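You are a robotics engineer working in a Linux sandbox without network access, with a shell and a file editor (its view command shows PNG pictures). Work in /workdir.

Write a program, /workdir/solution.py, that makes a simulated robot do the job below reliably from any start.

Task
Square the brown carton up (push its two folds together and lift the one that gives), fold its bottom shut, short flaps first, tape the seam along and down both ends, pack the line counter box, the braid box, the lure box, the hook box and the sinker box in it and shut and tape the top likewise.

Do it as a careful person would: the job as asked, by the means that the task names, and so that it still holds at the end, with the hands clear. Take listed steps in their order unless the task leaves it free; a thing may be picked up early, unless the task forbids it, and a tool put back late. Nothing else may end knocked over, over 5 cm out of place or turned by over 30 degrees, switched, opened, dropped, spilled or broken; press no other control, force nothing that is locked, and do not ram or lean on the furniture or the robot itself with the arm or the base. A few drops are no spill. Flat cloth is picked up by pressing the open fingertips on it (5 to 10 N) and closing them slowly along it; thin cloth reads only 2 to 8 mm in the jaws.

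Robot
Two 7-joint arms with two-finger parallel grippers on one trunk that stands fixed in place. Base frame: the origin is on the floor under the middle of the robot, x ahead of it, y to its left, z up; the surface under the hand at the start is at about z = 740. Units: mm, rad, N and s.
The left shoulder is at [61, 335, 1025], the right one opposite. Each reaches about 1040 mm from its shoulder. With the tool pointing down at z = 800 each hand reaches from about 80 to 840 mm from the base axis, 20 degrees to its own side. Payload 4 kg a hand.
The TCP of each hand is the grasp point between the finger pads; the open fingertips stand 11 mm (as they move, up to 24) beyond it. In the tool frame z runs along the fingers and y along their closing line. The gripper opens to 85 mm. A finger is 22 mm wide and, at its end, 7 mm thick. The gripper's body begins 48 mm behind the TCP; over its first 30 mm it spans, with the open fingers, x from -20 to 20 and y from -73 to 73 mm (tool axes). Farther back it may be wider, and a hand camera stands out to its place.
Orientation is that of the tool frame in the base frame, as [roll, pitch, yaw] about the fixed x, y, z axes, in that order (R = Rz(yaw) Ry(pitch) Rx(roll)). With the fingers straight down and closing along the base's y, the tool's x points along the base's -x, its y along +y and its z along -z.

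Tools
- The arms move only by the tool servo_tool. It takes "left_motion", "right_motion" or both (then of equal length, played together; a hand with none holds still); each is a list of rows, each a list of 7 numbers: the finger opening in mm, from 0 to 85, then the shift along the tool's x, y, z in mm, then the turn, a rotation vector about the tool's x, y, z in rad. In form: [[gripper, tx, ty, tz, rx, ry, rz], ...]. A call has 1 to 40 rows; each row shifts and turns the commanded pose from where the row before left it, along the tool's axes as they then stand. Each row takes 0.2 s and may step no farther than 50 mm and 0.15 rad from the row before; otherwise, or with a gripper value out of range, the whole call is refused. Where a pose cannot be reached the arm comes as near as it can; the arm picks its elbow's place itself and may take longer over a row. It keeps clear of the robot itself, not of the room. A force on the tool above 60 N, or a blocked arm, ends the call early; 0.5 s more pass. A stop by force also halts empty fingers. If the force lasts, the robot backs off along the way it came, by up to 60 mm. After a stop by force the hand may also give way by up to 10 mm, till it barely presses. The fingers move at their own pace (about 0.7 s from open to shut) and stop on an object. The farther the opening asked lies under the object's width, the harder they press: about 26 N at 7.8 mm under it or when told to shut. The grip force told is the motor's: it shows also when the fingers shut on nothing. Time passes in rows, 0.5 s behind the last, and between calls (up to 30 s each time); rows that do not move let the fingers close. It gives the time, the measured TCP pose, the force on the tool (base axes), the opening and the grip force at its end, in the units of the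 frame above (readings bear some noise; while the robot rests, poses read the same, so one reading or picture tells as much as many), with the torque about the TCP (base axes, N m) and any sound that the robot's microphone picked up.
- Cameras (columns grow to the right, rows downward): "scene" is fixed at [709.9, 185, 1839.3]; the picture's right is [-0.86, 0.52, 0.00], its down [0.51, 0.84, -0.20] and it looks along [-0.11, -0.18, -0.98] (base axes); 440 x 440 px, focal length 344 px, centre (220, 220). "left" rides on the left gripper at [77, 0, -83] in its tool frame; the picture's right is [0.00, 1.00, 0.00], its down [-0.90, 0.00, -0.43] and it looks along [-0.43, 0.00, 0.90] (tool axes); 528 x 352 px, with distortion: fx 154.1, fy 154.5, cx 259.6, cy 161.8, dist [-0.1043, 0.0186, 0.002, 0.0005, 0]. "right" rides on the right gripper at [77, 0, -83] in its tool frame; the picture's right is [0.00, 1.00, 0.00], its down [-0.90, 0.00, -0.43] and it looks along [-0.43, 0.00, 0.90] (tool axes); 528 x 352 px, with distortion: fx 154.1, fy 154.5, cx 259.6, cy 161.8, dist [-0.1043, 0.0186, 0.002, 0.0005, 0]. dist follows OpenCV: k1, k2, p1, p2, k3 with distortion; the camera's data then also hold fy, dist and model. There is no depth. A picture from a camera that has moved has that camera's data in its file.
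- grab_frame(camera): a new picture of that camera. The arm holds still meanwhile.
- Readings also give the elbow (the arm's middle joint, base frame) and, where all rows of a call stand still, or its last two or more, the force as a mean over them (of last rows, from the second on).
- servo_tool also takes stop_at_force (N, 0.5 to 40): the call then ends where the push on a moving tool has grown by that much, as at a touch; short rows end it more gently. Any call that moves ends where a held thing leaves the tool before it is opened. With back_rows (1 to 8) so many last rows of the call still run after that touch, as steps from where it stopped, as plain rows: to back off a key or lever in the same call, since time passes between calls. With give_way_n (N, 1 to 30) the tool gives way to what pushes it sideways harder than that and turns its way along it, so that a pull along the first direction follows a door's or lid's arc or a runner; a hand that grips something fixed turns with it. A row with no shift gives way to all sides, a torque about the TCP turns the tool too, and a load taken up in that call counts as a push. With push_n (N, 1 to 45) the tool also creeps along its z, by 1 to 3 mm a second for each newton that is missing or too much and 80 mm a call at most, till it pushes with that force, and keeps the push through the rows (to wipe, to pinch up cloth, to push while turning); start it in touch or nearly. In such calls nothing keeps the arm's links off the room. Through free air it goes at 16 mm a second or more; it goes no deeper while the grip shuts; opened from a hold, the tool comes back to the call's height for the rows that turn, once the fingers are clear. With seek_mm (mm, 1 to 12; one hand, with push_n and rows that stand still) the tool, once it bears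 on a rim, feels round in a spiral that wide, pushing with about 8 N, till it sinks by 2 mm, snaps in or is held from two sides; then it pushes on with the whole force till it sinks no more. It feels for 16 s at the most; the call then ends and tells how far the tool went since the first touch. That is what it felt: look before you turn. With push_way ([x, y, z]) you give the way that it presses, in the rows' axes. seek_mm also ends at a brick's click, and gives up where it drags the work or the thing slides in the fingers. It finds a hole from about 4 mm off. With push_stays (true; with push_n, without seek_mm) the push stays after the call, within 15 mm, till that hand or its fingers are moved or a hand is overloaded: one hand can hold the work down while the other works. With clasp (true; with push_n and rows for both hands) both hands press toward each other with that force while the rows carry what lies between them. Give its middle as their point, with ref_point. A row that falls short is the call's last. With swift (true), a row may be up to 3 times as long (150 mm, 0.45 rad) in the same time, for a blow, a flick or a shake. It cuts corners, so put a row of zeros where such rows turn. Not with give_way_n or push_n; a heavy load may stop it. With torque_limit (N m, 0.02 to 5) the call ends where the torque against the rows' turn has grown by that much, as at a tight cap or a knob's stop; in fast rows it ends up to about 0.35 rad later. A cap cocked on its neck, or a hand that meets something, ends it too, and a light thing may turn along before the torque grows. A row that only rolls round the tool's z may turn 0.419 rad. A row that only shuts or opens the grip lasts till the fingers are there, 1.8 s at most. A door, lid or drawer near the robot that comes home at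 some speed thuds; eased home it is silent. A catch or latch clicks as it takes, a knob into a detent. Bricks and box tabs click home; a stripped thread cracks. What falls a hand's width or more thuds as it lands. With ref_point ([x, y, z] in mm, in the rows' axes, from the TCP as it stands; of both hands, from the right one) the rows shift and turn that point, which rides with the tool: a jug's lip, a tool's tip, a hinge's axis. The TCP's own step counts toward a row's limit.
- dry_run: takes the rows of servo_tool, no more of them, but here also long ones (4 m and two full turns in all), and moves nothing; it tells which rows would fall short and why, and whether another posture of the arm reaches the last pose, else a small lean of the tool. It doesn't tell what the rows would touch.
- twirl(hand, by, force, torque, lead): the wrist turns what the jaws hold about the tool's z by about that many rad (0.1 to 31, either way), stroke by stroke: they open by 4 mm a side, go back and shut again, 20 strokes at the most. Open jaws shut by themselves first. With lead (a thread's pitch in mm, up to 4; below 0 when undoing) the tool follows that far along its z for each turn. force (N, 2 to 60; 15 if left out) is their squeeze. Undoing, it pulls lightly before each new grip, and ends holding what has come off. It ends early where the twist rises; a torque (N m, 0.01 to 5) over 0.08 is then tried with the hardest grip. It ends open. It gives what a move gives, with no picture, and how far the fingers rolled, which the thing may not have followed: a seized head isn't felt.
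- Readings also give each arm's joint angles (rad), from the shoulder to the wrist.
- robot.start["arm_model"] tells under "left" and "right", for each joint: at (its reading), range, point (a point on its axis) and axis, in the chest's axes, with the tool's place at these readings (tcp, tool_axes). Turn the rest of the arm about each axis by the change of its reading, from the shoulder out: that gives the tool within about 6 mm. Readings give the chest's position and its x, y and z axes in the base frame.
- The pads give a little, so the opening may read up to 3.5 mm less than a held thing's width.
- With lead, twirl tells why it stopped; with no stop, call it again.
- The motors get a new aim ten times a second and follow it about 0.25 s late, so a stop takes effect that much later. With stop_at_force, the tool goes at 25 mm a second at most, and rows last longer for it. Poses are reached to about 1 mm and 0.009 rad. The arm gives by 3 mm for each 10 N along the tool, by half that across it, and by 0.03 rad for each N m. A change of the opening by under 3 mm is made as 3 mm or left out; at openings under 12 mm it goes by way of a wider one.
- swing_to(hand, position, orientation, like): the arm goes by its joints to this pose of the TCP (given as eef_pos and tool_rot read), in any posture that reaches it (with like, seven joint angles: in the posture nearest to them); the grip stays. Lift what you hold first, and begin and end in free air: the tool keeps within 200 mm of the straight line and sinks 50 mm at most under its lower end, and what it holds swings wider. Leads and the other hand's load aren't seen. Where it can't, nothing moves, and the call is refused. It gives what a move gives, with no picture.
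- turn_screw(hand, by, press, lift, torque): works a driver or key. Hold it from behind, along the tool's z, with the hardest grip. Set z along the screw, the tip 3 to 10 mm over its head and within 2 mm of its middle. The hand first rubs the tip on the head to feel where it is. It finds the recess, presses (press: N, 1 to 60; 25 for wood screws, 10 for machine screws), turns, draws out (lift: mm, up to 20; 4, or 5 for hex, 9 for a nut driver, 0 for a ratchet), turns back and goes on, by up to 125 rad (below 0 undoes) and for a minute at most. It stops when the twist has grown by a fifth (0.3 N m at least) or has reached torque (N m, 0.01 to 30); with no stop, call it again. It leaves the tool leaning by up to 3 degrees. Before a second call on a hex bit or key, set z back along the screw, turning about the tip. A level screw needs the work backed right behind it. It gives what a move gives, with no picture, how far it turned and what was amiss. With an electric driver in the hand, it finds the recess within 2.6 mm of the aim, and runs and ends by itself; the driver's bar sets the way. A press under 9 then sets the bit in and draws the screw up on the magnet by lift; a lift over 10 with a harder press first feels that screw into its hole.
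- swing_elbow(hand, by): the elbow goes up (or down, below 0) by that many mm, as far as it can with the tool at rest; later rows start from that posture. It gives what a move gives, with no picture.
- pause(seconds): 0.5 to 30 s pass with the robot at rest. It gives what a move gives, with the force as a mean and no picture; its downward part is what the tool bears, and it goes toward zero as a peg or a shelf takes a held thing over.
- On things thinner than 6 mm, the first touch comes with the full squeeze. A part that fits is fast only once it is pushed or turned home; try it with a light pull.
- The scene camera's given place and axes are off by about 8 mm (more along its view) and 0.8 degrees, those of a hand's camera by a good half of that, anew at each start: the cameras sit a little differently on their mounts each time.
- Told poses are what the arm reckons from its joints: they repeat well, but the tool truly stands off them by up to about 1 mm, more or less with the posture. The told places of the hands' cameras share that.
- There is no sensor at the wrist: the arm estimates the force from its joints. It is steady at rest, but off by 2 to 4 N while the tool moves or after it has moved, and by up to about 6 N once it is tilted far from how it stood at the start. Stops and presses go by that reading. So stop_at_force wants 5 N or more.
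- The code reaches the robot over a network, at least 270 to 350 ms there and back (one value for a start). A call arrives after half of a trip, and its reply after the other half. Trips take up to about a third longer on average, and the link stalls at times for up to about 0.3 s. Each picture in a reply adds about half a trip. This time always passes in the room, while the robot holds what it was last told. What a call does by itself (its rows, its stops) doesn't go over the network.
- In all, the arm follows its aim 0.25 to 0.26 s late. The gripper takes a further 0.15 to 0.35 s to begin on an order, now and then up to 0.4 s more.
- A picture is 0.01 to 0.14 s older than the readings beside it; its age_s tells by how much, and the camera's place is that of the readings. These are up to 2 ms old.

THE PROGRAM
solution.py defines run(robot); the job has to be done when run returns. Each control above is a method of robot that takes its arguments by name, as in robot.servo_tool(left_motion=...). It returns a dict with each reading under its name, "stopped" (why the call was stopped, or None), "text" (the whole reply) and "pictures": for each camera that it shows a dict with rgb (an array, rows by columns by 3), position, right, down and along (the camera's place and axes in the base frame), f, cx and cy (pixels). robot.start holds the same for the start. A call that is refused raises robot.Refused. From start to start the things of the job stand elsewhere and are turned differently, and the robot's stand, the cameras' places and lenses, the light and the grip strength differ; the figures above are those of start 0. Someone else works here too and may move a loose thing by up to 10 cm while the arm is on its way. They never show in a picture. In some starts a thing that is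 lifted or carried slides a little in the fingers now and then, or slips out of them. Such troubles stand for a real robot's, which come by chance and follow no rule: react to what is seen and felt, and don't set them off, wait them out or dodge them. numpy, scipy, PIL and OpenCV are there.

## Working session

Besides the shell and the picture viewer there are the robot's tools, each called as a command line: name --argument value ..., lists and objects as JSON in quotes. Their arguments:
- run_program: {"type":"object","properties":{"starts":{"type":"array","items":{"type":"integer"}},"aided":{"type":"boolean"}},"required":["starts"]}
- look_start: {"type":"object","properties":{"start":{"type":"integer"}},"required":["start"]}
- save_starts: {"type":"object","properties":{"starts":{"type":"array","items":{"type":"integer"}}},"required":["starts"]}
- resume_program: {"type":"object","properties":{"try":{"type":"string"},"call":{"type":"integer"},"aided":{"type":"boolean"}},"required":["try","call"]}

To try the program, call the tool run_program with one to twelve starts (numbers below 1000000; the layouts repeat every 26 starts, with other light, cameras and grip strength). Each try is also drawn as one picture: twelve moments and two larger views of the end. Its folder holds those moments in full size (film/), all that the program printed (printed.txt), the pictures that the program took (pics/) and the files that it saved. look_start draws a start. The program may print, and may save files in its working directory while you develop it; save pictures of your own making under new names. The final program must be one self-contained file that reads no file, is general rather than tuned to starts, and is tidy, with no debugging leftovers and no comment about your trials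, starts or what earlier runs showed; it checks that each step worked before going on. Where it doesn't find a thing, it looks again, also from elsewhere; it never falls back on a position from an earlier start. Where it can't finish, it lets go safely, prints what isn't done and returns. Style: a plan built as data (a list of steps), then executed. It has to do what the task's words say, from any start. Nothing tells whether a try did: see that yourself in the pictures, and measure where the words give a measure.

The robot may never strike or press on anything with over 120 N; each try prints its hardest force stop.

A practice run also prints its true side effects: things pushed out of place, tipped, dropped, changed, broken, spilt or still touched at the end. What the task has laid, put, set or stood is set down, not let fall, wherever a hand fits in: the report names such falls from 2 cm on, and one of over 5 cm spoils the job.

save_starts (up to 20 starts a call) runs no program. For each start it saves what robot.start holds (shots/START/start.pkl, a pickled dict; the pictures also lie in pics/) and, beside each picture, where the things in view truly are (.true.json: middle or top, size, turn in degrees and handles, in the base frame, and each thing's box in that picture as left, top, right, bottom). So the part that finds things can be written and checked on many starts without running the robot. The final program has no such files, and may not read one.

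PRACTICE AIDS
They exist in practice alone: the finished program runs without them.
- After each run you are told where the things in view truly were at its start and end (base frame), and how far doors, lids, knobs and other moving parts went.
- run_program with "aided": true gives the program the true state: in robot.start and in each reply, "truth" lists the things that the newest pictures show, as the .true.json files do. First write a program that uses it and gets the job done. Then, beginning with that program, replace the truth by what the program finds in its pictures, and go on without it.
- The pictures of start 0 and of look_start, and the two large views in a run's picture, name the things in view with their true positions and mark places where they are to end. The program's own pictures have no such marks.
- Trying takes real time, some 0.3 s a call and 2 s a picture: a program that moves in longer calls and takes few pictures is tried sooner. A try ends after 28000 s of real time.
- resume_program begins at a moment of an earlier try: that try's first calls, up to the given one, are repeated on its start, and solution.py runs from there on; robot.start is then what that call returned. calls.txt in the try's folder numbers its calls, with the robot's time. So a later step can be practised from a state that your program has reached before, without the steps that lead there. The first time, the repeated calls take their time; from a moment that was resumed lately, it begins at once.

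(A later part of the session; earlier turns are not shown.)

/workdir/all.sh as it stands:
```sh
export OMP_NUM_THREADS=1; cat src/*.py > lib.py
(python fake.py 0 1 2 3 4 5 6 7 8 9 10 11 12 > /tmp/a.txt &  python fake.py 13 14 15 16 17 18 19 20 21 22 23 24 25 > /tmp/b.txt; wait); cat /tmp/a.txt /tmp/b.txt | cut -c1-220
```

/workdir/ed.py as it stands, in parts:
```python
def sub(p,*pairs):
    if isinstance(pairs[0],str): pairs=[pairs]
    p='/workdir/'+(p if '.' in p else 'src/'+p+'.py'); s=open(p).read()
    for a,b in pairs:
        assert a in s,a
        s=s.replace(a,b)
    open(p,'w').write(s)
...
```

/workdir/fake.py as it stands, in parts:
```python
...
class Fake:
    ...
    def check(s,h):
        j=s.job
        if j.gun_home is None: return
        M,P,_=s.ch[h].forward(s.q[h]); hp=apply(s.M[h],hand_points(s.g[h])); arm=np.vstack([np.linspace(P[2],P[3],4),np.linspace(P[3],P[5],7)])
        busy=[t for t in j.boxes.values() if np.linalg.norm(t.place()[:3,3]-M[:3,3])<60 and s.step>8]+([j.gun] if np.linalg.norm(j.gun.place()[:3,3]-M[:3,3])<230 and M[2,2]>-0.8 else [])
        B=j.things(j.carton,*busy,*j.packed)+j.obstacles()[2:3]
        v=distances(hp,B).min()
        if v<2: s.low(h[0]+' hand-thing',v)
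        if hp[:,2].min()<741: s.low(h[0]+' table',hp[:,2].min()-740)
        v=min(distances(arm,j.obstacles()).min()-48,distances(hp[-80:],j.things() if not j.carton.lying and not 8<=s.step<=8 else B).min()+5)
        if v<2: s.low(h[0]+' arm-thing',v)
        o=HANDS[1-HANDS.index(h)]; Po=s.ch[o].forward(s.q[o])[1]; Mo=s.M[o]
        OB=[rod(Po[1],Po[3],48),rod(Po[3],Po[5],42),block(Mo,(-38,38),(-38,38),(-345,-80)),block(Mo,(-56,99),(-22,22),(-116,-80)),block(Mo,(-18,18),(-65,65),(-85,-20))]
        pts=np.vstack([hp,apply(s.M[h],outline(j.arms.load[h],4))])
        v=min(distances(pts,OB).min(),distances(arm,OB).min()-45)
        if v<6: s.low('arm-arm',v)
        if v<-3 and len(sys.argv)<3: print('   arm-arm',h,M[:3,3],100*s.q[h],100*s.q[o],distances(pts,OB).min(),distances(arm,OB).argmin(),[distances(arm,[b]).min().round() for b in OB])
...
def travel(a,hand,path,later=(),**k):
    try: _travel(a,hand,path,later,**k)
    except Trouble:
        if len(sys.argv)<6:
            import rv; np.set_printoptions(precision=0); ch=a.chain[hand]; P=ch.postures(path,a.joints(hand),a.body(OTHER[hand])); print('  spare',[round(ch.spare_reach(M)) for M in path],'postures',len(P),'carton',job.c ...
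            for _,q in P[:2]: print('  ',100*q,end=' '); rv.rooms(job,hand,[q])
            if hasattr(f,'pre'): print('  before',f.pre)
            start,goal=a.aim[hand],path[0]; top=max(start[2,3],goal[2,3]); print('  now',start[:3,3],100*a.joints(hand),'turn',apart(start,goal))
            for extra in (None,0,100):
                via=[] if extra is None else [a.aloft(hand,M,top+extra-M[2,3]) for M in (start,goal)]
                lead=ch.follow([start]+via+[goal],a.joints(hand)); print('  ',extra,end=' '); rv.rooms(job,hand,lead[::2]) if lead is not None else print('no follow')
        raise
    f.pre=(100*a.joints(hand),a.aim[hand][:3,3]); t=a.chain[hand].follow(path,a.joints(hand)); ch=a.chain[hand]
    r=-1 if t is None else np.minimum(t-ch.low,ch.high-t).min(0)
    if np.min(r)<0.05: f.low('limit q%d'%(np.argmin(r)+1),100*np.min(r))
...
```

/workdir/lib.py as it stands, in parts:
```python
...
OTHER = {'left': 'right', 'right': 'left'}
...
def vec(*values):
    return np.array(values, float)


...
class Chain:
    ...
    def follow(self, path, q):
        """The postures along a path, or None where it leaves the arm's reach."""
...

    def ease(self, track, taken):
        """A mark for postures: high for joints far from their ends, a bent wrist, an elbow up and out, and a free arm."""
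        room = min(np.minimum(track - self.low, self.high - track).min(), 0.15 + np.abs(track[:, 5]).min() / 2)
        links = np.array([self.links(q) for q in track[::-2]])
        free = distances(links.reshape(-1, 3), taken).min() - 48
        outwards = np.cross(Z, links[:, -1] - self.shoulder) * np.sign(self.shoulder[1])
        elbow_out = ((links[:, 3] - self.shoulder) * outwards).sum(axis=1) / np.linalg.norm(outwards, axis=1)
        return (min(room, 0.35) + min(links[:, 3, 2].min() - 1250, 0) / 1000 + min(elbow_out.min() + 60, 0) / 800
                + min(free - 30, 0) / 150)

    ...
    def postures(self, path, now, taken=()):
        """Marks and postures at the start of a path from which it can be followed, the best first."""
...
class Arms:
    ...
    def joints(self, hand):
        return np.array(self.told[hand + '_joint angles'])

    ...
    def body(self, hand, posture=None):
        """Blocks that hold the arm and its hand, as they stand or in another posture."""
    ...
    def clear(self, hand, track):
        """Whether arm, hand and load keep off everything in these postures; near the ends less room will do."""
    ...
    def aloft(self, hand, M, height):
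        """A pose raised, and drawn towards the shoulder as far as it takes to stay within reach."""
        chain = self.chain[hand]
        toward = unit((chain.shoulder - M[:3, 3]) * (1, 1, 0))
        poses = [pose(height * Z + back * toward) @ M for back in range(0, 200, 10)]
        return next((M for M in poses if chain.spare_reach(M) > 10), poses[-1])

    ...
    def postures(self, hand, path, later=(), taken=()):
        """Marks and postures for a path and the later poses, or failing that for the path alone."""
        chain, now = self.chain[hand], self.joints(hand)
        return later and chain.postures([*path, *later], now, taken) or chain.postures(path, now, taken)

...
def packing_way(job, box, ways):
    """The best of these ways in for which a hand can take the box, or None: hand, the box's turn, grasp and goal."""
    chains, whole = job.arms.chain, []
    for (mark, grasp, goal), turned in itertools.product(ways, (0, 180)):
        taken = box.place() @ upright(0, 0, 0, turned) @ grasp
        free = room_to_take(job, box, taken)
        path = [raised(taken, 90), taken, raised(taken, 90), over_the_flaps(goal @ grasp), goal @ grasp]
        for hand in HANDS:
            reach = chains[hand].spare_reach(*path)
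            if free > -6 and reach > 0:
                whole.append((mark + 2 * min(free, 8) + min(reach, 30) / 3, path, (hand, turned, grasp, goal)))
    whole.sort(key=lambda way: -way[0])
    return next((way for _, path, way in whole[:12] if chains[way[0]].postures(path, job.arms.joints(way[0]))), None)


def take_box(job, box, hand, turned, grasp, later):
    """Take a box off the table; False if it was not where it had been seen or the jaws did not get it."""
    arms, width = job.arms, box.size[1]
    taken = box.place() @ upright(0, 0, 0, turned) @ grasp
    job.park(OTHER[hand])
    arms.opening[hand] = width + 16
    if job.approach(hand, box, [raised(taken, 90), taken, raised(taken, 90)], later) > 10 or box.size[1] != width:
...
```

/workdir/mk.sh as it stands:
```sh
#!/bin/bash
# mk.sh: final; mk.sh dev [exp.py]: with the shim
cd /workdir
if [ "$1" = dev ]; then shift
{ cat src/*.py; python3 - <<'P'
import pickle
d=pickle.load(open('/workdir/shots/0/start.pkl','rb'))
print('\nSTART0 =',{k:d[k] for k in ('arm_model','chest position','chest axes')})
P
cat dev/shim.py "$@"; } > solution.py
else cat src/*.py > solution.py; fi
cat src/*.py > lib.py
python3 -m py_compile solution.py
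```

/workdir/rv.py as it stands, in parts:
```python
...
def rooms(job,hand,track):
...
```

```bash
cd /workdir && cat > dbg3.py <<'EOF'
import sys
src=open('fake.py').read()
src=src.replace("            if hasattr(f,'pre'):","""            import dill_hook; dill_hook.hook(job,a,hand,path,later)
            if hasattr(f,'pre'):""")
exec(compile(src,'fake.py','exec'))
EOF
cat > dill_hook.py <<'EOF'
from lib import *
import rv
def hook(job,a,hand,path,later):
    ch=a.chain[hand]; now=a.joints(hand)
    print('limits',ch.low*100,ch.high*100)
    for h in (0,90,180):
        lead=[a.aloft(hand,path[0],h)] if h else []
        G=a.postures(hand,lead+path,later,a.body(OTHER[hand]))
        print('lead',h,[M[:3,3] for M in lead],[(round(m,2),(100*q).round()) for m,q in G])
        for m,goal in G[:3]:
            for lift in (0,0.5,1):
                high = [q + lift * (vec(0, 0.3, 0, 1.3, 0, 0, 0) - q) * (0, 1, 0, 1, 0, 0, 0) for q in (now, goal)]
                legs = [leg for x, y in zip([now] + high, high + [goal]) for leg in ch.legs(x, y)]
                T=np.concatenate(legs)
                print('  ',lift,len(legs),a.clear(hand,T),end=' '); rv.rooms(job,hand,T[::max(1,len(T)//6)])
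EOF
timeout 500 python dbg3.py 3 2>&1 | tail -50 | cut -c1-420
```

```text
  reach 9 11 19 [467. 220. 984.] [  50.   -5.   38.  243.  179.  -12. -253.]
  reach 9 0 8 [467. 220. 984.] [  50.   -5.   38.  243.  179.  -12. -253.]
  spare [10, 51] postures 5 carton [520.  90.  95.] gun [916. 223. -48.] [1023.  150.]
   [ 77. 103.  20.  45. -13. 192. 100.] [506.  63. 972.] 20 load-things; 
   [ 62. 108. -64.  43.  55. 196.  80.] [506.  63. 972.] 20 load-things; 
limits [-305. -220. -305.    3. -305. -204. -305.] [305. 220. 305. 253. 305. 204. 305.]
lead 0 [] [(np.float64(0.01), array([ 77., 103.,  20.,  45., -13., 192., 100.])), (np.float64(-0.1), array([ 62., 108., -64.,  43.,  55., 196.,  80.])), (np.float64(-0.2), array([ 58., 113., -97.,  43.,  83., 201.,  73.])), (np.float64(-0.2), array([  69.,  104.,  -23.,   44., -293., -193., -225.])), (np.float64(-0.28), array([  61.,  109.,  -73.,   44., -252., -197., -237.]))]
   0 1 True [ 614.  -72. 1124.] 83 arm-room; [ 600.  -47. 1097.] 108 arm-room; [ 585.  -22. 1072.] 117 load-things; [ 568.    0. 1047.] 93 load-things; [ 550.   21. 1023.] 70 load-things; [531.  41. 999.] 48 load-things; [511.  59. 976.] 24 load-things; 
   0.5 3 True [ 614.  -72. 1124.] 83 arm-room; [ 518. -117. 1140.] 74 arm-room; [ 496.  -90. 1121.] 91 arm-room; [ 474.  -66. 1104.] 107 arm-room; [ 451.  -44. 1090.] 124 arm-room; [ 429.  -23. 1076.] 119 load-things; [ 483.   38. 1010.] 57 load-things; 
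   1 3 True [ 614.  -72. 1124.] 83 arm-room; [ 433. -149. 1148.] 81 arm-room; [ 383. -143. 1142.] 86 arm-room; [ 355. -130. 1136.] 86 arm-room; [ 330. -121. 1133.] 86 arm-room; [ 308. -114. 1131.] 86 arm-room; [ 442.   -0. 1056.] 99 load-things; 
   0 1 True [ 614.  -72. 1124.] 83 arm-room; [ 592.  -44. 1086.] 118 arm-room; [ 571.  -19. 1055.] 101 load-things; [ 552.    4. 1028.] 75 load-things; [ 534.   26. 1005.] 55 load-things; [518.  47. 986.] 33 load-things; 
   0.5 3 True [ 614.  -72. 1124.] 83 arm-room; [ 515. -116. 1138.] 76 arm-room; [ 477.  -86. 1109.] 102 arm-room; [ 449.  -60. 1094.] 120 arm-room; [ 430.  -32. 1089.] 127 arm-room; [ 417.    2. 1095.] 123 arm-room; [506.  63. 972.] 20 load-things; 
   1 3 True [ 614.  -72. 1124.] 83 arm-room; [ 433. -149. 1148.] 81 arm-room; [ 364. -146. 1132.] 86 arm-room; [ 331. -143. 1128.] 85 arm-room; [ 322. -132. 1141.] 85 arm-room; [ 321. -105. 1168.] 75 arm-room; [ 473.   45. 1027.] 74 load-things; 
   0 1 True [ 614.  -72. 1124.] 83 arm-room; [ 592.  -48. 1087.] 117 arm-room; [ 572.  -26. 1057.] 103 load-things; [ 553.   -7. 1033.] 79 load-things; [ 538.   12. 1013.] 62 load-things; [525.  30. 997.] 45 load-things; [514.  47. 984.] 30 load-things; [506.  63. 972.] 20 load-things; 
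   0.5 3 True [ 614.  -72. 1124.] 83 arm-room; [ 513. -115. 1136.] 77 arm-room; [ 468.  -84. 1104.] 107 arm-room; [ 440.  -55. 1095.] 120 arm-room; [ 426.  -19. 1102.] 115 arm-room; [ 419.   19. 1122.] 96 arm-room; 
   1 3 True [ 614.  -72. 1124.] 83 arm-room; [ 433. -149. 1148.] 81 arm-room; [ 354. -148. 1130.] 86 arm-room; [ 326. -147. 1134.] 85 arm-room; [ 327. -120. 1168.] 74 arm-room; [ 343.  -54. 1200.] 53 arm-room; [ 491.   59. 1006.] 54 load-things; 
lead 90 [array([ 477.,   36., 1062.])] []
lead 180 [array([ 432.,   -4., 1152.])] []
  before (array([  52.,  101.,   45.,   86.,  -56.,  129., -179.]), array([677., -42., 864.]))
  now [ 614.  -72. 1124.] [  48.   76.   48.   52.  -51.  184. -194.] turn (np.float64(229.71740548228263), np.float64(170.04615442798988))
   None no follow
   0 no follow
   100 no follow
3 r-15/0 l-11/0 r11/-10 [520.  90.  95.] [520.  90.  95.] slide [0. 0. 0.] r18 gun [-4. -5.  3.] [520.  90.  95.] [520.  90.  95.] TROUBLE 11 the right arm finds no way to [507.  63. 972.] in ['pack:2175', 'set_box_in:2056', 'travel:80'] sw 23 25s 9 set_box_in r arm-thing -21; 9 let_go r arm-thing -21; 9 sweep l REACH 431; 9 sweep l arm-thing -22; 10 set_box_in l arm-thing -23; 10 let_go l arm-thing -23; 10 sweep l a
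```

```bash
cd /workdir && cat > /tmp/e.py <<'EOF'
from ed import *
sub('80_pack','''    whole.sort(key=lambda way: -way[0])
    return next((way for _, path, way in whole[:12] if chains[way[0]].postures(path, job.arms.joints(way[0]))), None)
''','''    whole.sort(key=lambda way: -way[0])
    possible = []
    for _, path, way in whole[:20]:
        chain = chains[way[0]]
        for _, q in chain.postures(path, job.arms.joints(way[0])):
            possible.append((chain.joint_room(chain.follow(path, q)), way))
            if possible[-1][0] > 0.15:
                return way
    return max(possible, key=lambda way: way[0])[1] if possible else None
''')
sub('20_arms','''    def ease(self, track, taken):
        """A mark for postures: high for joints far from their ends, a bent wrist, an elbow up and out, and a free arm."""
        room = min(np.minimum(track - self.low, self.high - track).min(), 0.15 + np.abs(track[:, 5]).min() / 2)
''','''    def joint_room(self, track):
        """How near a joint comes to its end."""
        return np.minimum(track - self.low, self.high - track).min()

    def ease(self, track, taken):
        """A mark for postures: high for joints far from their ends, a bent wrist, an elbow up and out, and a free arm."""
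        room = min(self.joint_room(track), 0.15 + np.abs(track[:, 5]).min() / 2)
''')
EOF
cat ed.py; python /tmp/e.py 2>&1 || PYTHONPATH=. python /tmp/e.py
```

```text
def sub(p,*pairs):
    if isinstance(pairs[0],str): pairs=[pairs]
    p='/workdir/'+(p if '.' in p else 'src/'+p+'.py'); s=open(p).read()
    for a,b in pairs:
        assert a in s,a
        s=s.replace(a,b)
    open(p,'w').write(s)
def cut(p,a,b,new):
    """replace from a up to (not including) b; b None = end"""
    p='/workdir/'+(p if '.' in p else 'src/'+p+'.py'); s=open(p).read(); i=s.index(a); j=len(s) if b is None else s.index(b,i)
    open(p,'w').write(s[:i]+new+s[j:])
```

```bash
cd /workdir && grep -n "joint_room" src/*.py; sed -i 's/distances(hp\[-80:\],j.things() if not j.carton.lying and not 8<=s.step<=8 else B)/distances(hp[-80:],j.things(j.carton)+j.carton.blocks() if not j.carton.lying and not 8<=s.step<=8 else B)/' fake.py; timeout 570 bash all.sh
```

```text
src/20_arms.py:102:    def joint_room(self, track):
src/20_arms.py:108:        room = min(self.joint_room(track), 0.15 + np.abs(track[:, 5]).min() / 2)
src/80_pack.py:81:            possible.append((chain.joint_room(chain.follow(path, q)), way))
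0 r-15/0 l-11/-5 l15/-5 l15/10 l15/0 [600. 140. 110.] [620. 160. 110.] sw 24 26s 7 run_tape limit q7 3; 7 lay_gun_down limit q1 3;
1 r-15/0 l-11/0 l11/-10 l15/0 l15/-15 [620.  70.  90.] [630.  90.  95.] sw 21 27s
2 r-15/0 l-11/0 l11/-15 r11/20 l15/-20 [640.  70.  90.] [620.  50.  85.] sw 23 28s
3 r-15/0 l-11/0 r7/-10 l15/10 l15/0 [520.  90.  95.] [520.  90.  95.] sw 46 34s 9 sweep l REACH 431; 16 run_tape limit q7 3;
4 r-15/0 l-11/0 l15/-5 l15/0 l15/-5 [620.  90.  95.] [620. 110. 100.] sw 29 28s 9 sweep l REACH 346; 15 fold_long_flaps limit q7 3;
5 l-15/0 r-15/20 l15/-5 l15/10 l15/0 [620. 110. 100.] [620. 130. 105.] sw 44 28s
6 r-15/0 l-11/0 l15/-20 l15/10 l15/-5 [620. 140. 105.] [630. 140. 105.] sw 38 27s 9 sweep l REACH 345;
7 r-15/0 r-15/10 l15/-20 l15/0 l15/-10 [630.  90.  95.] [630.  90.  95.] sw 32 29s
8 r-15/0 l-11/0 l15/0 l15/10 l15/-5 [580. 110. 100.] [600. 120. 105.] sw 25 27s 15 fold_long_flaps limit q7 3; 16 run_tape limit q7 3;
9 r-15/0 l-11/-5 l15/0 l15/10 l15/0 [560. 160. 110.] [600. 170. 110.] sw 25 26s
10 l-15/0 l-15/20 l15/-5 l15/10 l15/0 [610. 130. 105.] [630. 140. 105.] sw 35 30s
11 r-15/0 r-15/10 l11/-20 l11/0 l11/-20 [630.  40.  85.] [640.  60.  85.] sw 25 33s 3 overbend l table 1; 7 run_tape limit q7 3;
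12 r-15/0 r-11/10 l11/-15 r7/20 l15/-15 [650.  90.  95.] [620.  70.  90.] sw 32 30s
13 r-15/0 r-11/10 l11/-10 l15/0 l15/-20 [600.  30.  80.] [620.  70.  90.] sw 26 27s 16 run_tape limit q7 3;
14 r-15/0 r-15/10 l15/-5 l15/10 l15/0 [580.  90.  95.] [610. 110. 100.] sw 41 29s 9 sweep l REACH 357;
15 r-15/0 r-15/10 l11/-10 l15/0 l15/-10 [630.  90.  95.] [630.  90.  95.] sw 28 28s 3 overbend l table 1;
16 r-15/0 l-11/10 r7/10 l11/0 l15/-20 [600.  30.  80.] [630.  70.  90.] sw 25 28s
17 r-15/0 l-11/0 l11/-10 l15/0 l15/-10 [650.  90.  95.] [640. 120. 105.] sw 33 27s 9 sweep l REACH 337;
18 r-15/0 l-11/0 l15/-5 l15/10 l15/0 [600. 120. 105.] [620. 140. 105.] sw 28 26s 7 run_tape limit q7 3; 9 sweep l REACH 354;
19 r-15/0 l-11/10 l11/-15 l11/0 l15/-20 [660.  90.  95.] [630.  70.  90.] sw 30 27s 3 overbend l table 1;
20 r-15/0 l-11/0 l15/-5 l15/10 l15/0 [590.  70.  90.] [600.  90.  95.] sw 28 27s 7 run_tape limit q7 3; 9 sweep l REACH 331; 16 run_tape limit q7 3;
21 r-15/0 l-11/0 l11/-15 r3/20 l15/-20 [660.  70.  95.] [640.  70.  90.] sw 38 37s
22 r-15/0 l-11/0 l11/-15 l15/0 l15/-10 [620.  90.  95.] [630.  90.  95.] sw 24 28s
23 r-15/0 l-11/0 l11/-10 l15/0 l15/-10 [640.  90.  95.] [640. 110. 100.] sw 24 27s 9 sweep l REACH 339;
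24 r-15/0 r-11/5 r15/5 r15/15 r15/10 [580.   0.  75.] [600.  10.  75.] sw 28 28s 7 run_tape limit q7 3; 16 run_tape limit q7 3;
25 r-15/0 l-15/20 l11/-10 l15/0 l15/-10 [660. 100. 100.] [650. 120. 105.] sw 37 29s 9 sweep l REACH 335; 16 taped r arm-thing -0; 18 clear_hands r arm-thing -0;
```

```bash
cd /workdir && ./mk.sh dev && mkdir -p bak && cp -r src bak/src_0103b && wc -l solution.py
```

```text
2398 solution.py
```

run_program --starts '[541,549,547,550,552,553,554,555,556,558]' --aided true

```text
start 541: the program ran to its end; ended at 1380 s after 600 calls; force stops 0; side effects: none; picture: runs/068_start541/film.png
truly, at the start (base frame, mm): line counter box middle [712.0, -216.0, 760.0], turned -172.0 degrees; brown carton inside top [706.0, 228.0, 818.0], turned -124.0 degrees; braid box middle [526.0, -150.0, 758.0], turned -156.0 degrees; lure box middle [412.0, -72.0, 754.0], turned -46.0 degrees; hook box middle [656.0, -125.0, 752.0], turned -61.0 degrees; sinker box middle [475.0, -24.0, 754.0], turned 46.0 degrees; brown carton back bottom flap middle [586.0, 127.0, 751.0], turned to 0.0 degrees (shut 90.0, open 0.0); brown carton front bottom flap middle [670.0, 252.0, 742.0], turned to 0.0 degrees (shut 90.0, open 0.0); brown carton left bottom flap middle [692.0, 279.0, 748.0], turned to 0.0 degrees (shut 90.0, open 0.0); brown carton back wall middle [660.0, 78.0, 751.0], turned to 178.0 degrees (shut 90.0, open 0.0); brown carton back top flap middle [734.0, 29.0, 751.0], turned to 0.0 degrees (shut 90.0, open 0.0); brown carton left wall middle [763.0, 232.0, 748.0], turned to 2.0 degrees (shut 90.0, open 0.0); brown carton front top flap middle [817.0, 154.0, 742.0], turned to 0.0 degrees (shut 90.0, open 0.0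); brown carton left top flap middle [834.0, 185.0, 748.0], turned to 0.0 degrees (shut 90.0, open 0.0)
truly, at the end (base frame, mm): brown carton middle [724.0, 74.0, 792.0], turned -92.0 degrees
truly, parts that move: brown carton back bottom flap turns from 90 (shut) to 0 (open) degrees: 0 at the start, -2.6 to 90.3 on the way, 90 at the end; brown carton front bottom flap turns from 90 (shut) to 0 (open) degrees: 0 at the start, 0 to 90.3 on the way, 90 at the end; brown carton left bottom flap turns from 90 (shut) to 0 (open) degrees: 0 at the start, 0 to 132.9 on the way, 89.7 at the end; brown carton back wall turns from 90 (shut) to 0 (open) degrees: 178 at the start, 45 to 178 on the way, 92.1 at the end; brown carton back top flap turns from 90 (shut) to 0 (open) degrees: 0 at the start, -3.7 to 90.3 on the way, 86.3 at the end; brown carton left wall turns from 90 (shut) to 0 (open) degrees: 2 at the start, 2 to 135 on the way, 87.9 at the end; brown carton front top flap turns from 90 (shut) to 0 (open) degrees: 0 at the start, 0 to 90.3 on the way, 86.4 at the end; brown carton left top flap turns from 90 (shut) to 0 (open) degrees: 0 at the start, 0 to 125.5 on the way, 89.6 at the end
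done 18

start 549: the program ran to its end; ended at 1408 s after 622 calls; force stops 0; side effects: none; picture: runs/068_start549/film.png
truly, at the start (base frame, mm): line counter box middle [485.0, -221.0, 760.0], turned -37.0 degrees; brown carton inside top [535.0, 264.0, 818.0], turned -135.0 degrees; braid box middle [423.0, -109.0, 758.0], turned -115.0 degrees; lure box middle [678.0, -30.0, 754.0], turned -95.0 degrees; hook box middle [344.0, -64.0, 752.0], turned -113.0 degrees; sinker box middle [293.0, 20.0, 754.0], turned -136.0 degrees; brown carton left bottom flap middle [532.0, 317.0, 748.0], turned to 0.0 degrees (shut 90.0, open 0.0); brown carton front bottom flap middle [504.0, 295.0, 742.0], turned to 0.0 degrees (shut 90.0, open 0.0); brown carton left wall middle [592.0, 257.0, 748.0], turned to 2.0 degrees (shut 90.0, open 0.0); brown carton left top flap middle [651.0, 196.0, 748.0], turned to 0.0 degrees (shut 90.0, open 0.0); brown carton front top flap middle [629.0, 169.0, 742.0], turned to 0.0 degrees (shut 90.0, open 0.0); brown carton back bottom flap middle [398.0, 189.0, 751.0], turned to 0.0 degrees (shut 90.0, open 0.0); brown carton back wall middle [460.0, 126.0, 751.0], turned to 178.0 degrees (shut 90.0, open 0.0); brown carton back top flap middle [523.0, 63.0, 751.0], turned to 0.0 degrees (shut 90.0, open 0.0); carton leaflet middle [814.0, -243.0, 825.0], turned -136.0 degrees
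truly, at the end (base frame, mm): brown carton middle [605.0, 100.0, 792.0], turned -88.0 degrees; brown carton left wall middle [524.0, 206.0, 792.0], turned to 87.5 degrees (shut 90.0, open 0.0); brown carton left top flap middle [527.0, 168.0, 839.0], turned to 90.0 degrees (shut 90.0, open 0.0)
truly, parts that move: brown carton left bottom flap turns from 90 (shut) to 0 (open) degrees: 0 at the start, 0 to 132.3 on the way, 89.7 at the end; brown carton front bottom flap turns from 90 (shut) to 0 (open) degrees: 0 at the start, 0 to 90.8 on the way, 90 at the end; brown carton left wall turns from 90 (shut) to 0 (open) degrees: 2 at the start, 2 to 135 on the way, 87.5 at the end; brown carton left top flap turns from 90 (shut) to 0 (open) degrees: 0 at the start, 0 to 132.6 on the way, 90 at the end; brown carton front top flap turns from 90 (shut) to 0 (open) degrees: 0 at the start, -0.6 to 90.3 on the way, 90.3 at the end; brown carton back bottom flap turns from 90 (shut) to 0 (open) degrees: 0 at the start, -2.4 to 90.3 on the way, 90 at the end; brown carton back wall turns from 90 (shut) to 0 (open) degrees: 178 at the start, 45 to 178 on the way, 92.5 at the end; brown carton back top flap turns from 90 (shut) to 0 (open) degrees: 0 at the start, -3.5 to 90.6 on the way, 90.2 at the end
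done 18

start 547: the program ran to its end; ended at 1325 s after 585 calls; force stops 0; side effects: none; picture: runs/068_start547/film.png
truly, at the start (base frame, mm): line counter box middle [602.0, -210.0, 760.0], turned -167.0 degrees; brown carton inside top [676.0, 161.0, 818.0], turned -149.0 degrees; braid box middle [501.0, -163.0, 758.0], turned 88.0 degrees; lure box middle [448.0, -89.0, 754.0], turned -140.0 degrees; hook box middle [378.0, -70.0, 752.0], turned -138.0 degrees; sinker box middle [344.0, 2.0, 754.0], turned -31.0 degrees; brown carton back bottom flap middle [525.0, 121.0, 751.0], turned to 0.0 degrees (shut 90.0, open 0.0); brown carton back top flap middle [617.0, -31.0, 751.0], turned to 0.0 degrees (shut 90.0, open 0.0); brown carton front bottom flap middle [653.0, 199.0, 742.0], turned to 0.0 degrees (shut 90.0, open 0.0); brown carton back wall middle [571.0, 45.0, 751.0], turned to 178.0 degrees (shut 90.0, open 0.0); brown carton left bottom flap middle [685.0, 214.0, 748.0], turned to 0.0 degrees (shut 90.0, open 0.0); brown carton left wall middle [729.0, 141.0, 748.0], turned to 2.0 degrees (shut 90.0, open 0.0); brown carton front top flap middle [745.0, 47.0, 742.0], turned to 0.0 degrees (shut 90.0, open 0.0); brown carton left top flap middle [773.0, 68.0, 748.0], turned to 0.0 degrees (shut 90.0, open 0.0); carton leaflet middle [875.0, -262.0, 825.0], turned -135.0 degrees
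truly, at the end (base frame, mm): brown carton middle [716.0, 100.0, 792.0], turned -88.0 degrees
truly, parts that move: brown carton back bottom flap turns from 90 (shut) to 0 (open) degrees: 0 at the start, -2.6 to 90.3 on the way, 90 at the end; brown carton back top flap turns from 90 (shut) to 0 (open) degrees: 0 at the start, -3.3 to 90.6 on the way, 90.1 at the end; brown carton front bottom flap turns from 90 (shut) to 0 (open) degrees: 0 at the start, 0 to 90.3 on the way, 90 at the end; brown carton back wall turns from 90 (shut) to 0 (open) degrees: 178 at the start, 45 to 178 on the way, 92.3 at the end; brown carton left bottom flap turns from 90 (shut) to 0 (open) degrees: 0 at the start, 0 to 130.6 on the way, 89.7 at the end; brown carton left wall turns from 90 (shut) to 0 (open) degrees: 2 at the start, 2 to 135 on the way, 87.7 at the end; brown carton front top flap turns from 90 (shut) to 0 (open) degrees: 0 at the start, 0 to 90.3 on the way, 90.3 at the end; brown carton left top flap turns from 90 (shut) to 0 (open) degrees: 0 at the start, 0 to 128.9 on the way, 90 at the end
done 18

start 550: the program ran to its end; ended at 1414 s after 618 calls; force stops 0; side effects: none; picture: runs/068_start550/film.png
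truly, at the start (base frame, mm): line counter box middle [513.0, -251.0, 760.0], turned 64.0 degrees; brown carton inside top [619.0, 230.0, 818.0], turned -135.0 degrees; braid box middle [497.0, -80.0, 758.0], turned -42.0 degrees; lure box middle [428.0, -128.0, 754.0], turned 106.0 degrees; hook box middle [606.0, -115.0, 752.0], turned -115.0 degrees; sinker box middle [336.0, 93.0, 754.0], turned 129.0 degrees; brown carton left bottom flap middle [615.0, 283.0, 748.0], turned to 0.0 degrees (shut 90.0, open 0.0); brown carton front bottom flap middle [588.0, 261.0, 742.0], turned to 0.0 degrees (shut 90.0, open 0.0); brown carton left wall middle [675.0, 223.0, 748.0], turned to 2.0 degrees (shut 90.0, open 0.0); brown carton back bottom flap middle [482.0, 155.0, 751.0], turned to 0.0 degrees (shut 90.0, open 0.0); brown carton left top flap middle [735.0, 163.0, 748.0], turned to 0.0 degrees (shut 90.0, open 0.0); brown carton front top flap middle [713.0, 135.0, 742.0], turned to 0.0 degrees (shut 90.0, open 0.0); brown carton back wall middle [545.0, 92.0, 751.0], turned to 178.0 degrees (shut 90.0, open 0.0); brown carton back top flap middle [607.0, 29.0, 751.0], turned to 0.0 degrees (shut 90.0, open 0.0)
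truly, at the end (base frame, mm): brown carton middle [591.0, 170.0, 792.0], turned -77.0 degrees; brown carton left wall middle [492.0, 258.0, 792.0], turned to 87.5 degrees (shut 90.0, open 0.0); brown carton left top flap middle [502.0, 221.0, 839.0], turned to 90.0 degrees (shut 90.0, open 0.0); brown carton back top flap middle [480.0, 137.0, 843.0], turned to 90.1 degrees (shut 90.0, open 0.0); brown carton front top flap middle [554.0, 161.0, 843.0], turned to 90.3 degrees (shut 90.0, open 0.0)
truly, parts that move: brown carton left bottom flap turns from 90 (shut) to 0 (open) degrees: 0 at the start, 0 to 135.7 on the way, 89.7 at the end; brown carton front bottom flap turns from 90 (shut) to 0 (open) degrees: 0 at the start, 0 to 90.3 on the way, 90 at the end; brown carton left wall turns from 90 (shut) to 0 (open) degrees: 2 at the start, 2 to 135 on the way, 87.5 at the end; brown carton back bottom flap turns from 90 (shut) to 0 (open) degrees: 0 at the start, -2.6 to 90.3 on the way, 90 at the end; brown carton left top flap turns from 90 (shut) to 0 (open) degrees: 0 at the start, 0 to 129.2 on the way, 90 at the end; brown carton front top flap turns from 90 (shut) to 0 (open) degrees: 0 at the start, 0 to 90.3 on the way, 90.3 at the end; brown carton back wall turns from 90 (shut) to 0 (open) degrees: 178 at the start, 45 to 178 on the way, 92.5 at the end; brown carton back top flap turns from 90 (shut) to 0 (open) degrees: 0 at the start, -3.9 to 90.6 on the way, 90.1 at the end
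Could not tape the top: a move ended early (out of reach).
done 18

start 552: the program ran to its end; ended at 1321 s after 573 calls; force stops 0; side effects: none; picture: runs/068_start552/film.png
truly, at the start (base frame, mm): line counter box middle [597.0, -161.0, 760.0], turned -59.0 degrees; brown carton inside top [650.0, 355.0, 818.0], turned -140.0 degrees; braid box middle [507.0, -26.0, 758.0], turned -80.0 degrees; lure box middle [681.0, -64.0, 754.0], turned 34.0 degrees; hook box middle [422.0, 21.0, 752.0], turned 32.0 degrees; sinker box middle [345.0, 71.0, 754.0], turned 42.0 degrees; brown carton back bottom flap middle [506.0, 293.0, 751.0], turned to 0.0 degrees (shut 90.0, open 0.0); brown carton front bottom flap middle [622.0, 389.0, 742.0], turned to 0.0 degrees (shut 90.0, open 0.0); brown carton back wall middle [563.0, 225.0, 751.0], turned to 178.0 degrees (shut 90.0, open 0.0); brown carton left bottom flap middle [651.0, 408.0, 748.0], turned to 0.0 degrees (shut 90.0, open 0.0); brown carton left wall middle [705.0, 343.0, 748.0], turned to 2.0 degrees (shut 90.0, open 0.0); brown carton back top flap middle [620.0, 156.0, 751.0], turned to 0.0 degrees (shut 90.0, open 0.0); brown carton front top flap middle [735.0, 252.0, 742.0], turned to 0.0 degrees (shut 90.0, open 0.0); brown carton left top flap middle [760.0, 278.0, 748.0], turned to 0.0 degrees (shut 90.0, open 0.0)
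truly, at the end (base frame, mm): brown carton middle [712.0, 167.0, 792.0], turned -78.0 degrees; brown carton left wall middle [614.0, 257.0, 792.0], turned to 87.5 degrees (shut 90.0, open 0.0); brown carton left top flap middle [623.0, 220.0, 839.0], turned to 89.9 degrees (shut 90.0, open 0.0)
truly, parts that move: brown carton back bottom flap turns from 90 (shut) to 0 (open) degrees: 0 at the start, -2.4 to 90.3 on the way, 90 at the end; brown carton front bottom flap turns from 90 (shut) to 0 (open) degrees: 0 at the start, 0 to 90.3 on the way, 90 at the end; brown carton back wall turns from 90 (shut) to 0 (open) degrees: 178 at the start, 45 to 178 on the way, 92.5 at the end; brown carton left bottom flap turns from 90 (shut) to 0 (open) degrees: 0 at the start, 0 to 136 on the way, 89.7 at the end; brown carton left wall turns from 90 (shut) to 0 (open) degrees: 2 at the start, 2 to 135 on the way, 87.5 at the end; brown carton back top flap turns from 90 (shut) to 0 (open) degrees: 0 at the start, -4.5 to 90.6 on the way, 90 at the end; brown carton front top flap turns from 90 (shut) to 0 (open) degrees: 0 at the start, 0 to 90.3 on the way, 90.2 at the end; brown carton left top flap turns from 90 (shut) to 0 (open) degrees: 0 at the start, 0 to 129.8 on the way, 89.9 at the end
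Could not turn the carton over: the right arm finds no way to [697. -26. 892.].
done 18

start 553: the program ran to its end; ended at 1257 s after 561 calls; force stops 0; side effects: none; picture: runs/068_start553/film.png
truly, at the start (base frame, mm): line counter box middle [595.0, -283.0, 760.0], turned -123.0 degrees; brown carton inside top [690.0, 159.0, 818.0], turned -135.0 degrees; braid box middle [571.0, -156.0, 758.0], turned -125.0 degrees; lure box middle [685.0, -199.0, 754.0], turned 129.0 degrees; hook box middle [470.0, -115.0, 752.0], turned 41.0 degrees; sinker box middle [358.0, -51.0, 754.0], turned -26.0 degrees; brown carton back bottom flap middle [552.0, 84.0, 751.0], turned to 0.0 degrees (shut 90.0, open 0.0); brown carton front bottom flap middle [658.0, 190.0, 742.0], turned to 0.0 degrees (shut 90.0, open 0.0); brown carton left bottom flap middle [686.0, 212.0, 748.0], turned to 0.0 degrees (shut 90.0, open 0.0); brown carton back wall middle [615.0, 21.0, 751.0], turned to 178.0 degrees (shut 90.0, open 0.0); brown carton left wall middle [746.0, 152.0, 748.0], turned to 2.0 degrees (shut 90.0, open 0.0); brown carton back top flap middle [678.0, -42.0, 751.0], turned to 0.0 degrees (shut 90.0, open 0.0); brown carton front top flap middle [784.0, 64.0, 742.0], turned to 0.0 degrees (shut 90.0, open 0.0); brown carton left top flap middle [806.0, 92.0, 748.0], turned to 0.0 degrees (shut 90.0, open 0.0)
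truly, at the end (base frame, mm): brown carton middle [701.0, 71.0, 792.0], turned -91.0 degrees
truly, parts that move: brown carton back bottom flap turns from 90 (shut) to 0 (open) degrees: 0 at the start, -2.6 to 90.3 on the way, 90.1 at the end; brown carton front bottom flap turns from 90 (shut) to 0 (open) degrees: 0 at the start, 0 to 90.3 on the way, 90 at the end; brown carton left bottom flap turns from 90 (shut) to 0 (open) degrees: 0 at the start, 0 to 139.2 on the way, 89.7 at the end; brown carton back wall turns from 90 (shut) to 0 (open) degrees: 178 at the start, 45 to 178 on the way, 92.1 at the end; brown carton left wall turns from 90 (shut) to 0 (open) degrees: 2 at the start, 2 to 135 on the way, 87.9 at the end; brown carton back top flap turns from 90 (shut) to 0 (open) degrees: 0 at the start, -4.2 to 90.7 on the way, 90.2 at the end; brown carton front top flap turns from 90 (shut) to 0 (open) degrees: 0 at the start, -0.1 to 90.3 on the way, 90.3 at the end; brown carton left top flap turns from 90 (shut) to 0 (open) degrees: 0 at the start, 0 to 130.1 on the way, 90 at the end
done 18

start 554: the program ran to its end; ended at 646 s after 257 calls; force stops 0; side effects: none; picture: runs/068_start554/film.png
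truly, at the start (base frame, mm): line counter box middle [550.0, -197.0, 760.0], turned 93.0 degrees; brown carton inside top [618.0, 234.0, 818.0], turned -112.0 degrees; braid box middle [465.0, -103.0, 758.0], turned 135.0 degrees; lure box middle [409.0, 95.0, 754.0], turned -100.0 degrees; hook box middle [298.0, 1.0, 752.0], turned 160.0 degrees; sinker box middle [630.0, -94.0, 754.0], turned -65.0 degrees; brown carton left bottom flap middle [594.0, 282.0, 748.0], turned to 0.0 degrees (shut 90.0, open 0.0); brown carton front bottom flap middle [577.0, 251.0, 742.0], turned to 0.0 degrees (shut 90.0, open 0.0); brown carton back bottom flap middle [521.0, 112.0, 751.0], turned to 0.0 degrees (shut 90.0, open 0.0); brown carton left wall middle [673.0, 250.0, 748.0], turned to 2.0 degrees (shut 90.0, open 0.0); brown carton back wall middle [603.0, 78.0, 751.0], turned to 178.0 degrees (shut 90.0, open 0.0); brown carton left top flap middle [751.0, 218.0, 748.0], turned to 0.0 degrees (shut 90.0, open 0.0)
truly, at the end (base frame, mm): brown carton middle [418.0, 16.0, 866.0], turned -58.0 degrees; line counter box middle [550.0, -197.0, 760.0], turned 93.0 degrees; brown carton inside top [483.0, 56.0, 911.0], turned -58.0 degrees; braid box middle [469.0, -111.0, 758.0], turned 129.0 degrees; lure box middle [348.0, 80.0, 754.0], turned -76.0 degrees; hook box middle [298.0, 1.0, 752.0], turned 160.0 degrees; sinker box middle [630.0, -94.0, 754.0], turned -65.0 degrees; brown carton left bottom flap middle [444.0, 116.0, 914.0], turned to 88.7 degrees (shut 90.0, open 0.0); brown carton left wall middle [425.0, 149.0, 866.0], turned to 87.6 degrees (shut 90.0, open 0.0); brown carton front bottom flap middle [443.0, 32.0, 940.0], turned to 53.2 degrees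 (shut 90.0, open 0.0); brown carton right bottom flap middle [525.0, -8.0, 914.0], turned to 88.7 degrees (shut 90.0, open 0.0); brown carton back bottom flap middle [525.0, 76.0, 940.0], turned to 53.2 degrees (shut 90.0, open 0.0); brown carton right wall middle [544.0, -41.0, 866.0], turned to 87.6 degrees (shut 90.0, open 0.0); brown carton left top flap middle [425.0, 149.0, 782.0], turned to -0.0 degrees (shut 90.0, open 0.0); brown carton back wall middle [551.0, 92.0, 866.0], turned to 92.4 degrees (shut 90.0, open 0.0); brown carton right top flap middle [543.0, -41.0, 782.0], turned to 0.4 degrees (shut 90.0, open 0.0)
truly, parts that move: brown carton left bottom flap turns from 90 (shut) to 0 (open) degrees: 0 at the start, 0 to 135.4 on the way, 88.7 at the end; brown carton front bottom flap turns from 90 (shut) to 0 (open) degrees: 0 at the start, 0 to 90.3 on the way, 53.2 at the end; brown carton back bottom flap turns from 90 (shut) to 0 (open) degrees: 0 at the start, -2.5 to 90.3 on the way, 53.2 at the end; brown carton left wall turns from 90 (shut) to 0 (open) degrees: 2 at the start, 2 to 135 on the way, 87.6 at the end; brown carton back wall turns from 90 (shut) to 0 (open) degrees: 178 at the start, 45 to 178 on the way, 92.4 at the end; brown carton left top flap turns from 90 (shut) to 0 (open) degrees: 0 at the start, 0 to 0 on the way, -0 at the end; brown carton front top flap turns from 90 (shut) to 0 (open) degrees: 0 at the start, 0 to 3.2 on the way, 2 at the end; brown carton back top flap turns from 90 (shut) to 0 (open) degrees: 0 at the start, 0 to 4.4 on the way, -0 at the end
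Could not tape the bottom: a move ended early (out of reach).
Could not tape the bottom: the right arm finds no way to [  467.    90.  1004.].
Could not tape the bottom: the right arm finds no way to [  467.    90.  1005.].
FAILED step 7 Trouble('not done')

start 555: the program ran to its end; ended at 1274 s after 590 calls; force stops 0; side effects: none; picture: runs/068_start555/film.png
truly, at the start (base frame, mm): line counter box middle [534.0, -229.0, 760.0], turned 41.0 degrees; brown carton inside top [577.0, 243.0, 818.0], turned -141.0 degrees; braid box middle [651.0, -24.0, 758.0], turned 134.0 degrees; lure box middle [387.0, -92.0, 754.0], turned -119.0 degrees; hook box middle [347.0, -26.0, 752.0], turned 43.0 degrees; sinker box middle [445.0, -155.0, 754.0], turned 170.0 degrees; brown carton back bottom flap middle [433.0, 183.0, 751.0], turned to 0.0 degrees (shut 90.0, open 0.0); brown carton front bottom flap middle [549.0, 277.0, 742.0], turned to 0.0 degrees (shut 90.0, open 0.0); brown carton left bottom flap middle [579.0, 296.0, 748.0], turned to 0.0 degrees (shut 90.0, open 0.0); brown carton back wall middle [489.0, 114.0, 751.0], turned to 178.0 degrees (shut 90.0, open 0.0); brown carton left wall middle [632.0, 230.0, 748.0], turned to 2.0 degrees (shut 90.0, open 0.0); brown carton back top flap middle [545.0, 45.0, 751.0], turned to 0.0 degrees (shut 90.0, open 0.0); brown carton front top flap middle [661.0, 139.0, 742.0], turned to 0.0 degrees (shut 90.0, open 0.0); brown carton left top flap middle [686.0, 164.0, 748.0], turned to 0.0 degrees (shut 90.0, open 0.0); carton leaflet middle [861.0, -202.0, 825.0], turned -139.0 degrees
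truly, at the end (base frame, mm): brown carton middle [675.0, 202.0, 792.0], turned -71.0 degrees; brown carton left wall middle [567.0, 280.0, 792.0], turned to 87.5 degrees (shut 90.0, open 0.0); brown carton left top flap middle [581.0, 245.0, 839.0], turned to 89.9 degrees (shut 90.0, open 0.0); brown carton back top flap middle [567.0, 159.0, 843.0], turned to 89.9 degrees (shut 90.0, open 0.0)
truly, parts that move: brown carton back bottom flap turns from 90 (shut) to 0 (open) degrees: 0 at the start, -2.3 to 90.3 on the way, 90 at the end; brown carton front bottom flap turns from 90 (shut) to 0 (open) degrees: 0 at the start, 0 to 90.3 on the way, 90 at the end; brown carton left bottom flap turns from 90 (shut) to 0 (open) degrees: 0 at the start, 0 to 131.6 on the way, 89.7 at the end; brown carton back wall turns from 90 (shut) to 0 (open) degrees: 178 at the start, 45 to 178 on the way, 92.5 at the end; brown carton left wall turns from 90 (shut) to 0 (open) degrees: 2 at the start, 2 to 135 on the way, 87.5 at the end; brown carton back top flap turns from 90 (shut) to 0 (open) degrees: 0 at the start, -3.5 to 90.3 on the way, 89.9 at the end; brown carton front top flap turns from 90 (shut) to 0 (open) degrees: 0 at the start, 0 to 90.3 on the way, 90.2 at the end; brown carton left top flap turns from 90 (shut) to 0 (open) degrees: 0 at the start, 0 to 129.4 on the way, 89.9 at the end
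done 18

start 556: the program ran to its end; ended at 1206 s after 568 calls; force stops 0; side effects: none; picture: runs/068_start556/film.png
truly, at the start (base frame, mm): line counter box middle [576.0, -106.0, 760.0], turned 50.0 degrees; brown carton inside top [690.0, 230.0, 818.0], turned -135.0 degrees; braid box middle [691.0, -142.0, 758.0], turned -36.0 degrees; lure box middle [477.0, -60.0, 754.0], turned -134.0 degrees; hook box middle [429.0, -12.0, 752.0], turned -137.0 degrees; sinker box middle [329.0, -26.0, 754.0], turned -76.0 degrees; brown carton back bottom flap middle [552.0, 155.0, 751.0], turned to 0.0 degrees (shut 90.0, open 0.0); brown carton front bottom flap middle [658.0, 261.0, 742.0], turned to 0.0 degrees (shut 90.0, open 0.0); brown carton back wall middle [615.0, 92.0, 751.0], turned to 178.0 degrees (shut 90.0, open 0.0); brown carton left bottom flap middle [686.0, 283.0, 748.0], turned to 0.0 degrees (shut 90.0, open 0.0); brown carton left wall middle [746.0, 223.0, 748.0], turned to 2.0 degrees (shut 90.0, open 0.0); brown carton back top flap middle [678.0, 29.0, 751.0], turned to 0.0 degrees (shut 90.0, open 0.0); brown carton front top flap middle [784.0, 135.0, 742.0], turned to 0.0 degrees (shut 90.0, open 0.0); brown carton left top flap middle [806.0, 163.0, 748.0], turned to 0.0 degrees (shut 90.0, open 0.0)
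truly, at the end (base frame, mm): brown carton middle [715.0, 165.0, 792.0], turned -78.0 degrees; brown carton left wall middle [617.0, 256.0, 792.0], turned to 87.7 degrees (shut 90.0, open 0.0); brown carton left top flap middle [627.0, 219.0, 839.0], turned to 90.0 degrees (shut 90.0, open 0.0)
truly, parts that move: brown carton back bottom flap turns from 90 (shut) to 0 (open) degrees: 0 at the start, -2.4 to 90.3 on the way, 90 at the end; brown carton front bottom flap turns from 90 (shut) to 0 (open) degrees: 0 at the start, 0 to 90.3 on the way, 90 at the end; brown carton back wall turns from 90 (shut) to 0 (open) degrees: 178 at the start, 45 to 178 on the way, 92.3 at the end; brown carton left bottom flap turns from 90 (shut) to 0 (open) degrees: 0 at the start, 0 to 135.6 on the way, 89.7 at the end; brown carton left wall turns from 90 (shut) to 0 (open) degrees: 2 at the start, 2 to 135 on the way, 87.7 at the end; brown carton back top flap turns from 90 (shut) to 0 (open) degrees: 0 at the start, -3.4 to 90.5 on the way, 90.1 at the end; brown carton front top flap turns from 90 (shut) to 0 (open) degrees: 0 at the start, 0 to 90.3 on the way, 90.3 at the end; brown carton left top flap turns from 90 (shut) to 0 (open) degrees: 0 at the start, 0 to 127.2 on the way, 90 at the end
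done 18

start 558: the program ran to its end; ended at 1339 s after 576 calls; force stops 0; side effects: none; picture: runs/068_start558/film.png
truly, at the start (base frame, mm): line counter box middle [668.0, -205.0, 760.0], turned 123.0 degrees; brown carton inside top [708.0, 104.0, 818.0], turned -150.0 degrees; braid box middle [583.0, -278.0, 758.0], turned 70.0 degrees; lure box middle [453.0, -133.0, 754.0], turned -123.0 degrees; hook box middle [741.0, -150.0, 752.0], turned 149.0 degrees; sinker box middle [419.0, -22.0, 754.0], turned -137.0 degrees; brown carton back bottom flap middle [556.0, 68.0, 751.0], turned to 0.0 degrees (shut 90.0, open 0.0); brown carton back top flap middle [644.0, -86.0, 751.0], turned to 0.0 degrees (shut 90.0, open 0.0); brown carton front bottom flap middle [686.0, 143.0, 742.0], turned to 0.0 degrees (shut 90.0, open 0.0); brown carton left bottom flap middle [719.0, 157.0, 748.0], turned to 0.0 degrees (shut 90.0, open 0.0); brown carton back wall middle [600.0, -9.0, 751.0], turned to 178.0 degrees (shut 90.0, open 0.0); brown carton left wall middle [761.0, 83.0, 748.0], turned to 2.0 degrees (shut 90.0, open 0.0)
truly, at the end (base frame, mm): brown carton middle [701.0, 75.0, 792.0], turned -92.0 degrees
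truly, parts that move: brown carton back bottom flap turns from 90 (shut) to 0 (open) degrees: 0 at the start, -2.6 to 90.3 on the way, 90 at the end; brown carton back top flap turns from 90 (shut) to 0 (open) degrees: 0 at the start, -3.8 to 90.3 on the way, 90.1 at the end; brown carton front bottom flap turns from 90 (shut) to 0 (open) degrees: 0 at the start, 0 to 90.3 on the way, 90 at the end; brown carton left bottom flap turns from 90 (shut) to 0 (open) degrees: 0 at the start, 0 to 134.2 on the way, 89.7 at the end; brown carton back wall turns from 90 (shut) to 0 (open) degrees: 178 at the start, 45 to 178 on the way, 92.5 at the end; brown carton left wall turns from 90 (shut) to 0 (open) degrees: 2 at the start, 2 to 135 on the way, 87.5 at the end; brown carton left top flap turns from 90 (shut) to 0 (open) degrees: 0 at the start, 0 to 127.9 on the way, 90 at the end; brown carton front top flap turns from 90 (shut) to 0 (open) degrees: 0 at the start, 0 to 90.3 on the way, 90.3 at the end
done 18
```

```bash
cd /workdir && python an.py runs/068 | grep -v "^8| SEE carton\|overbend.*left the tool\|pop_open" | cut -c1-220 | head -90
```

```text
(no output)
```

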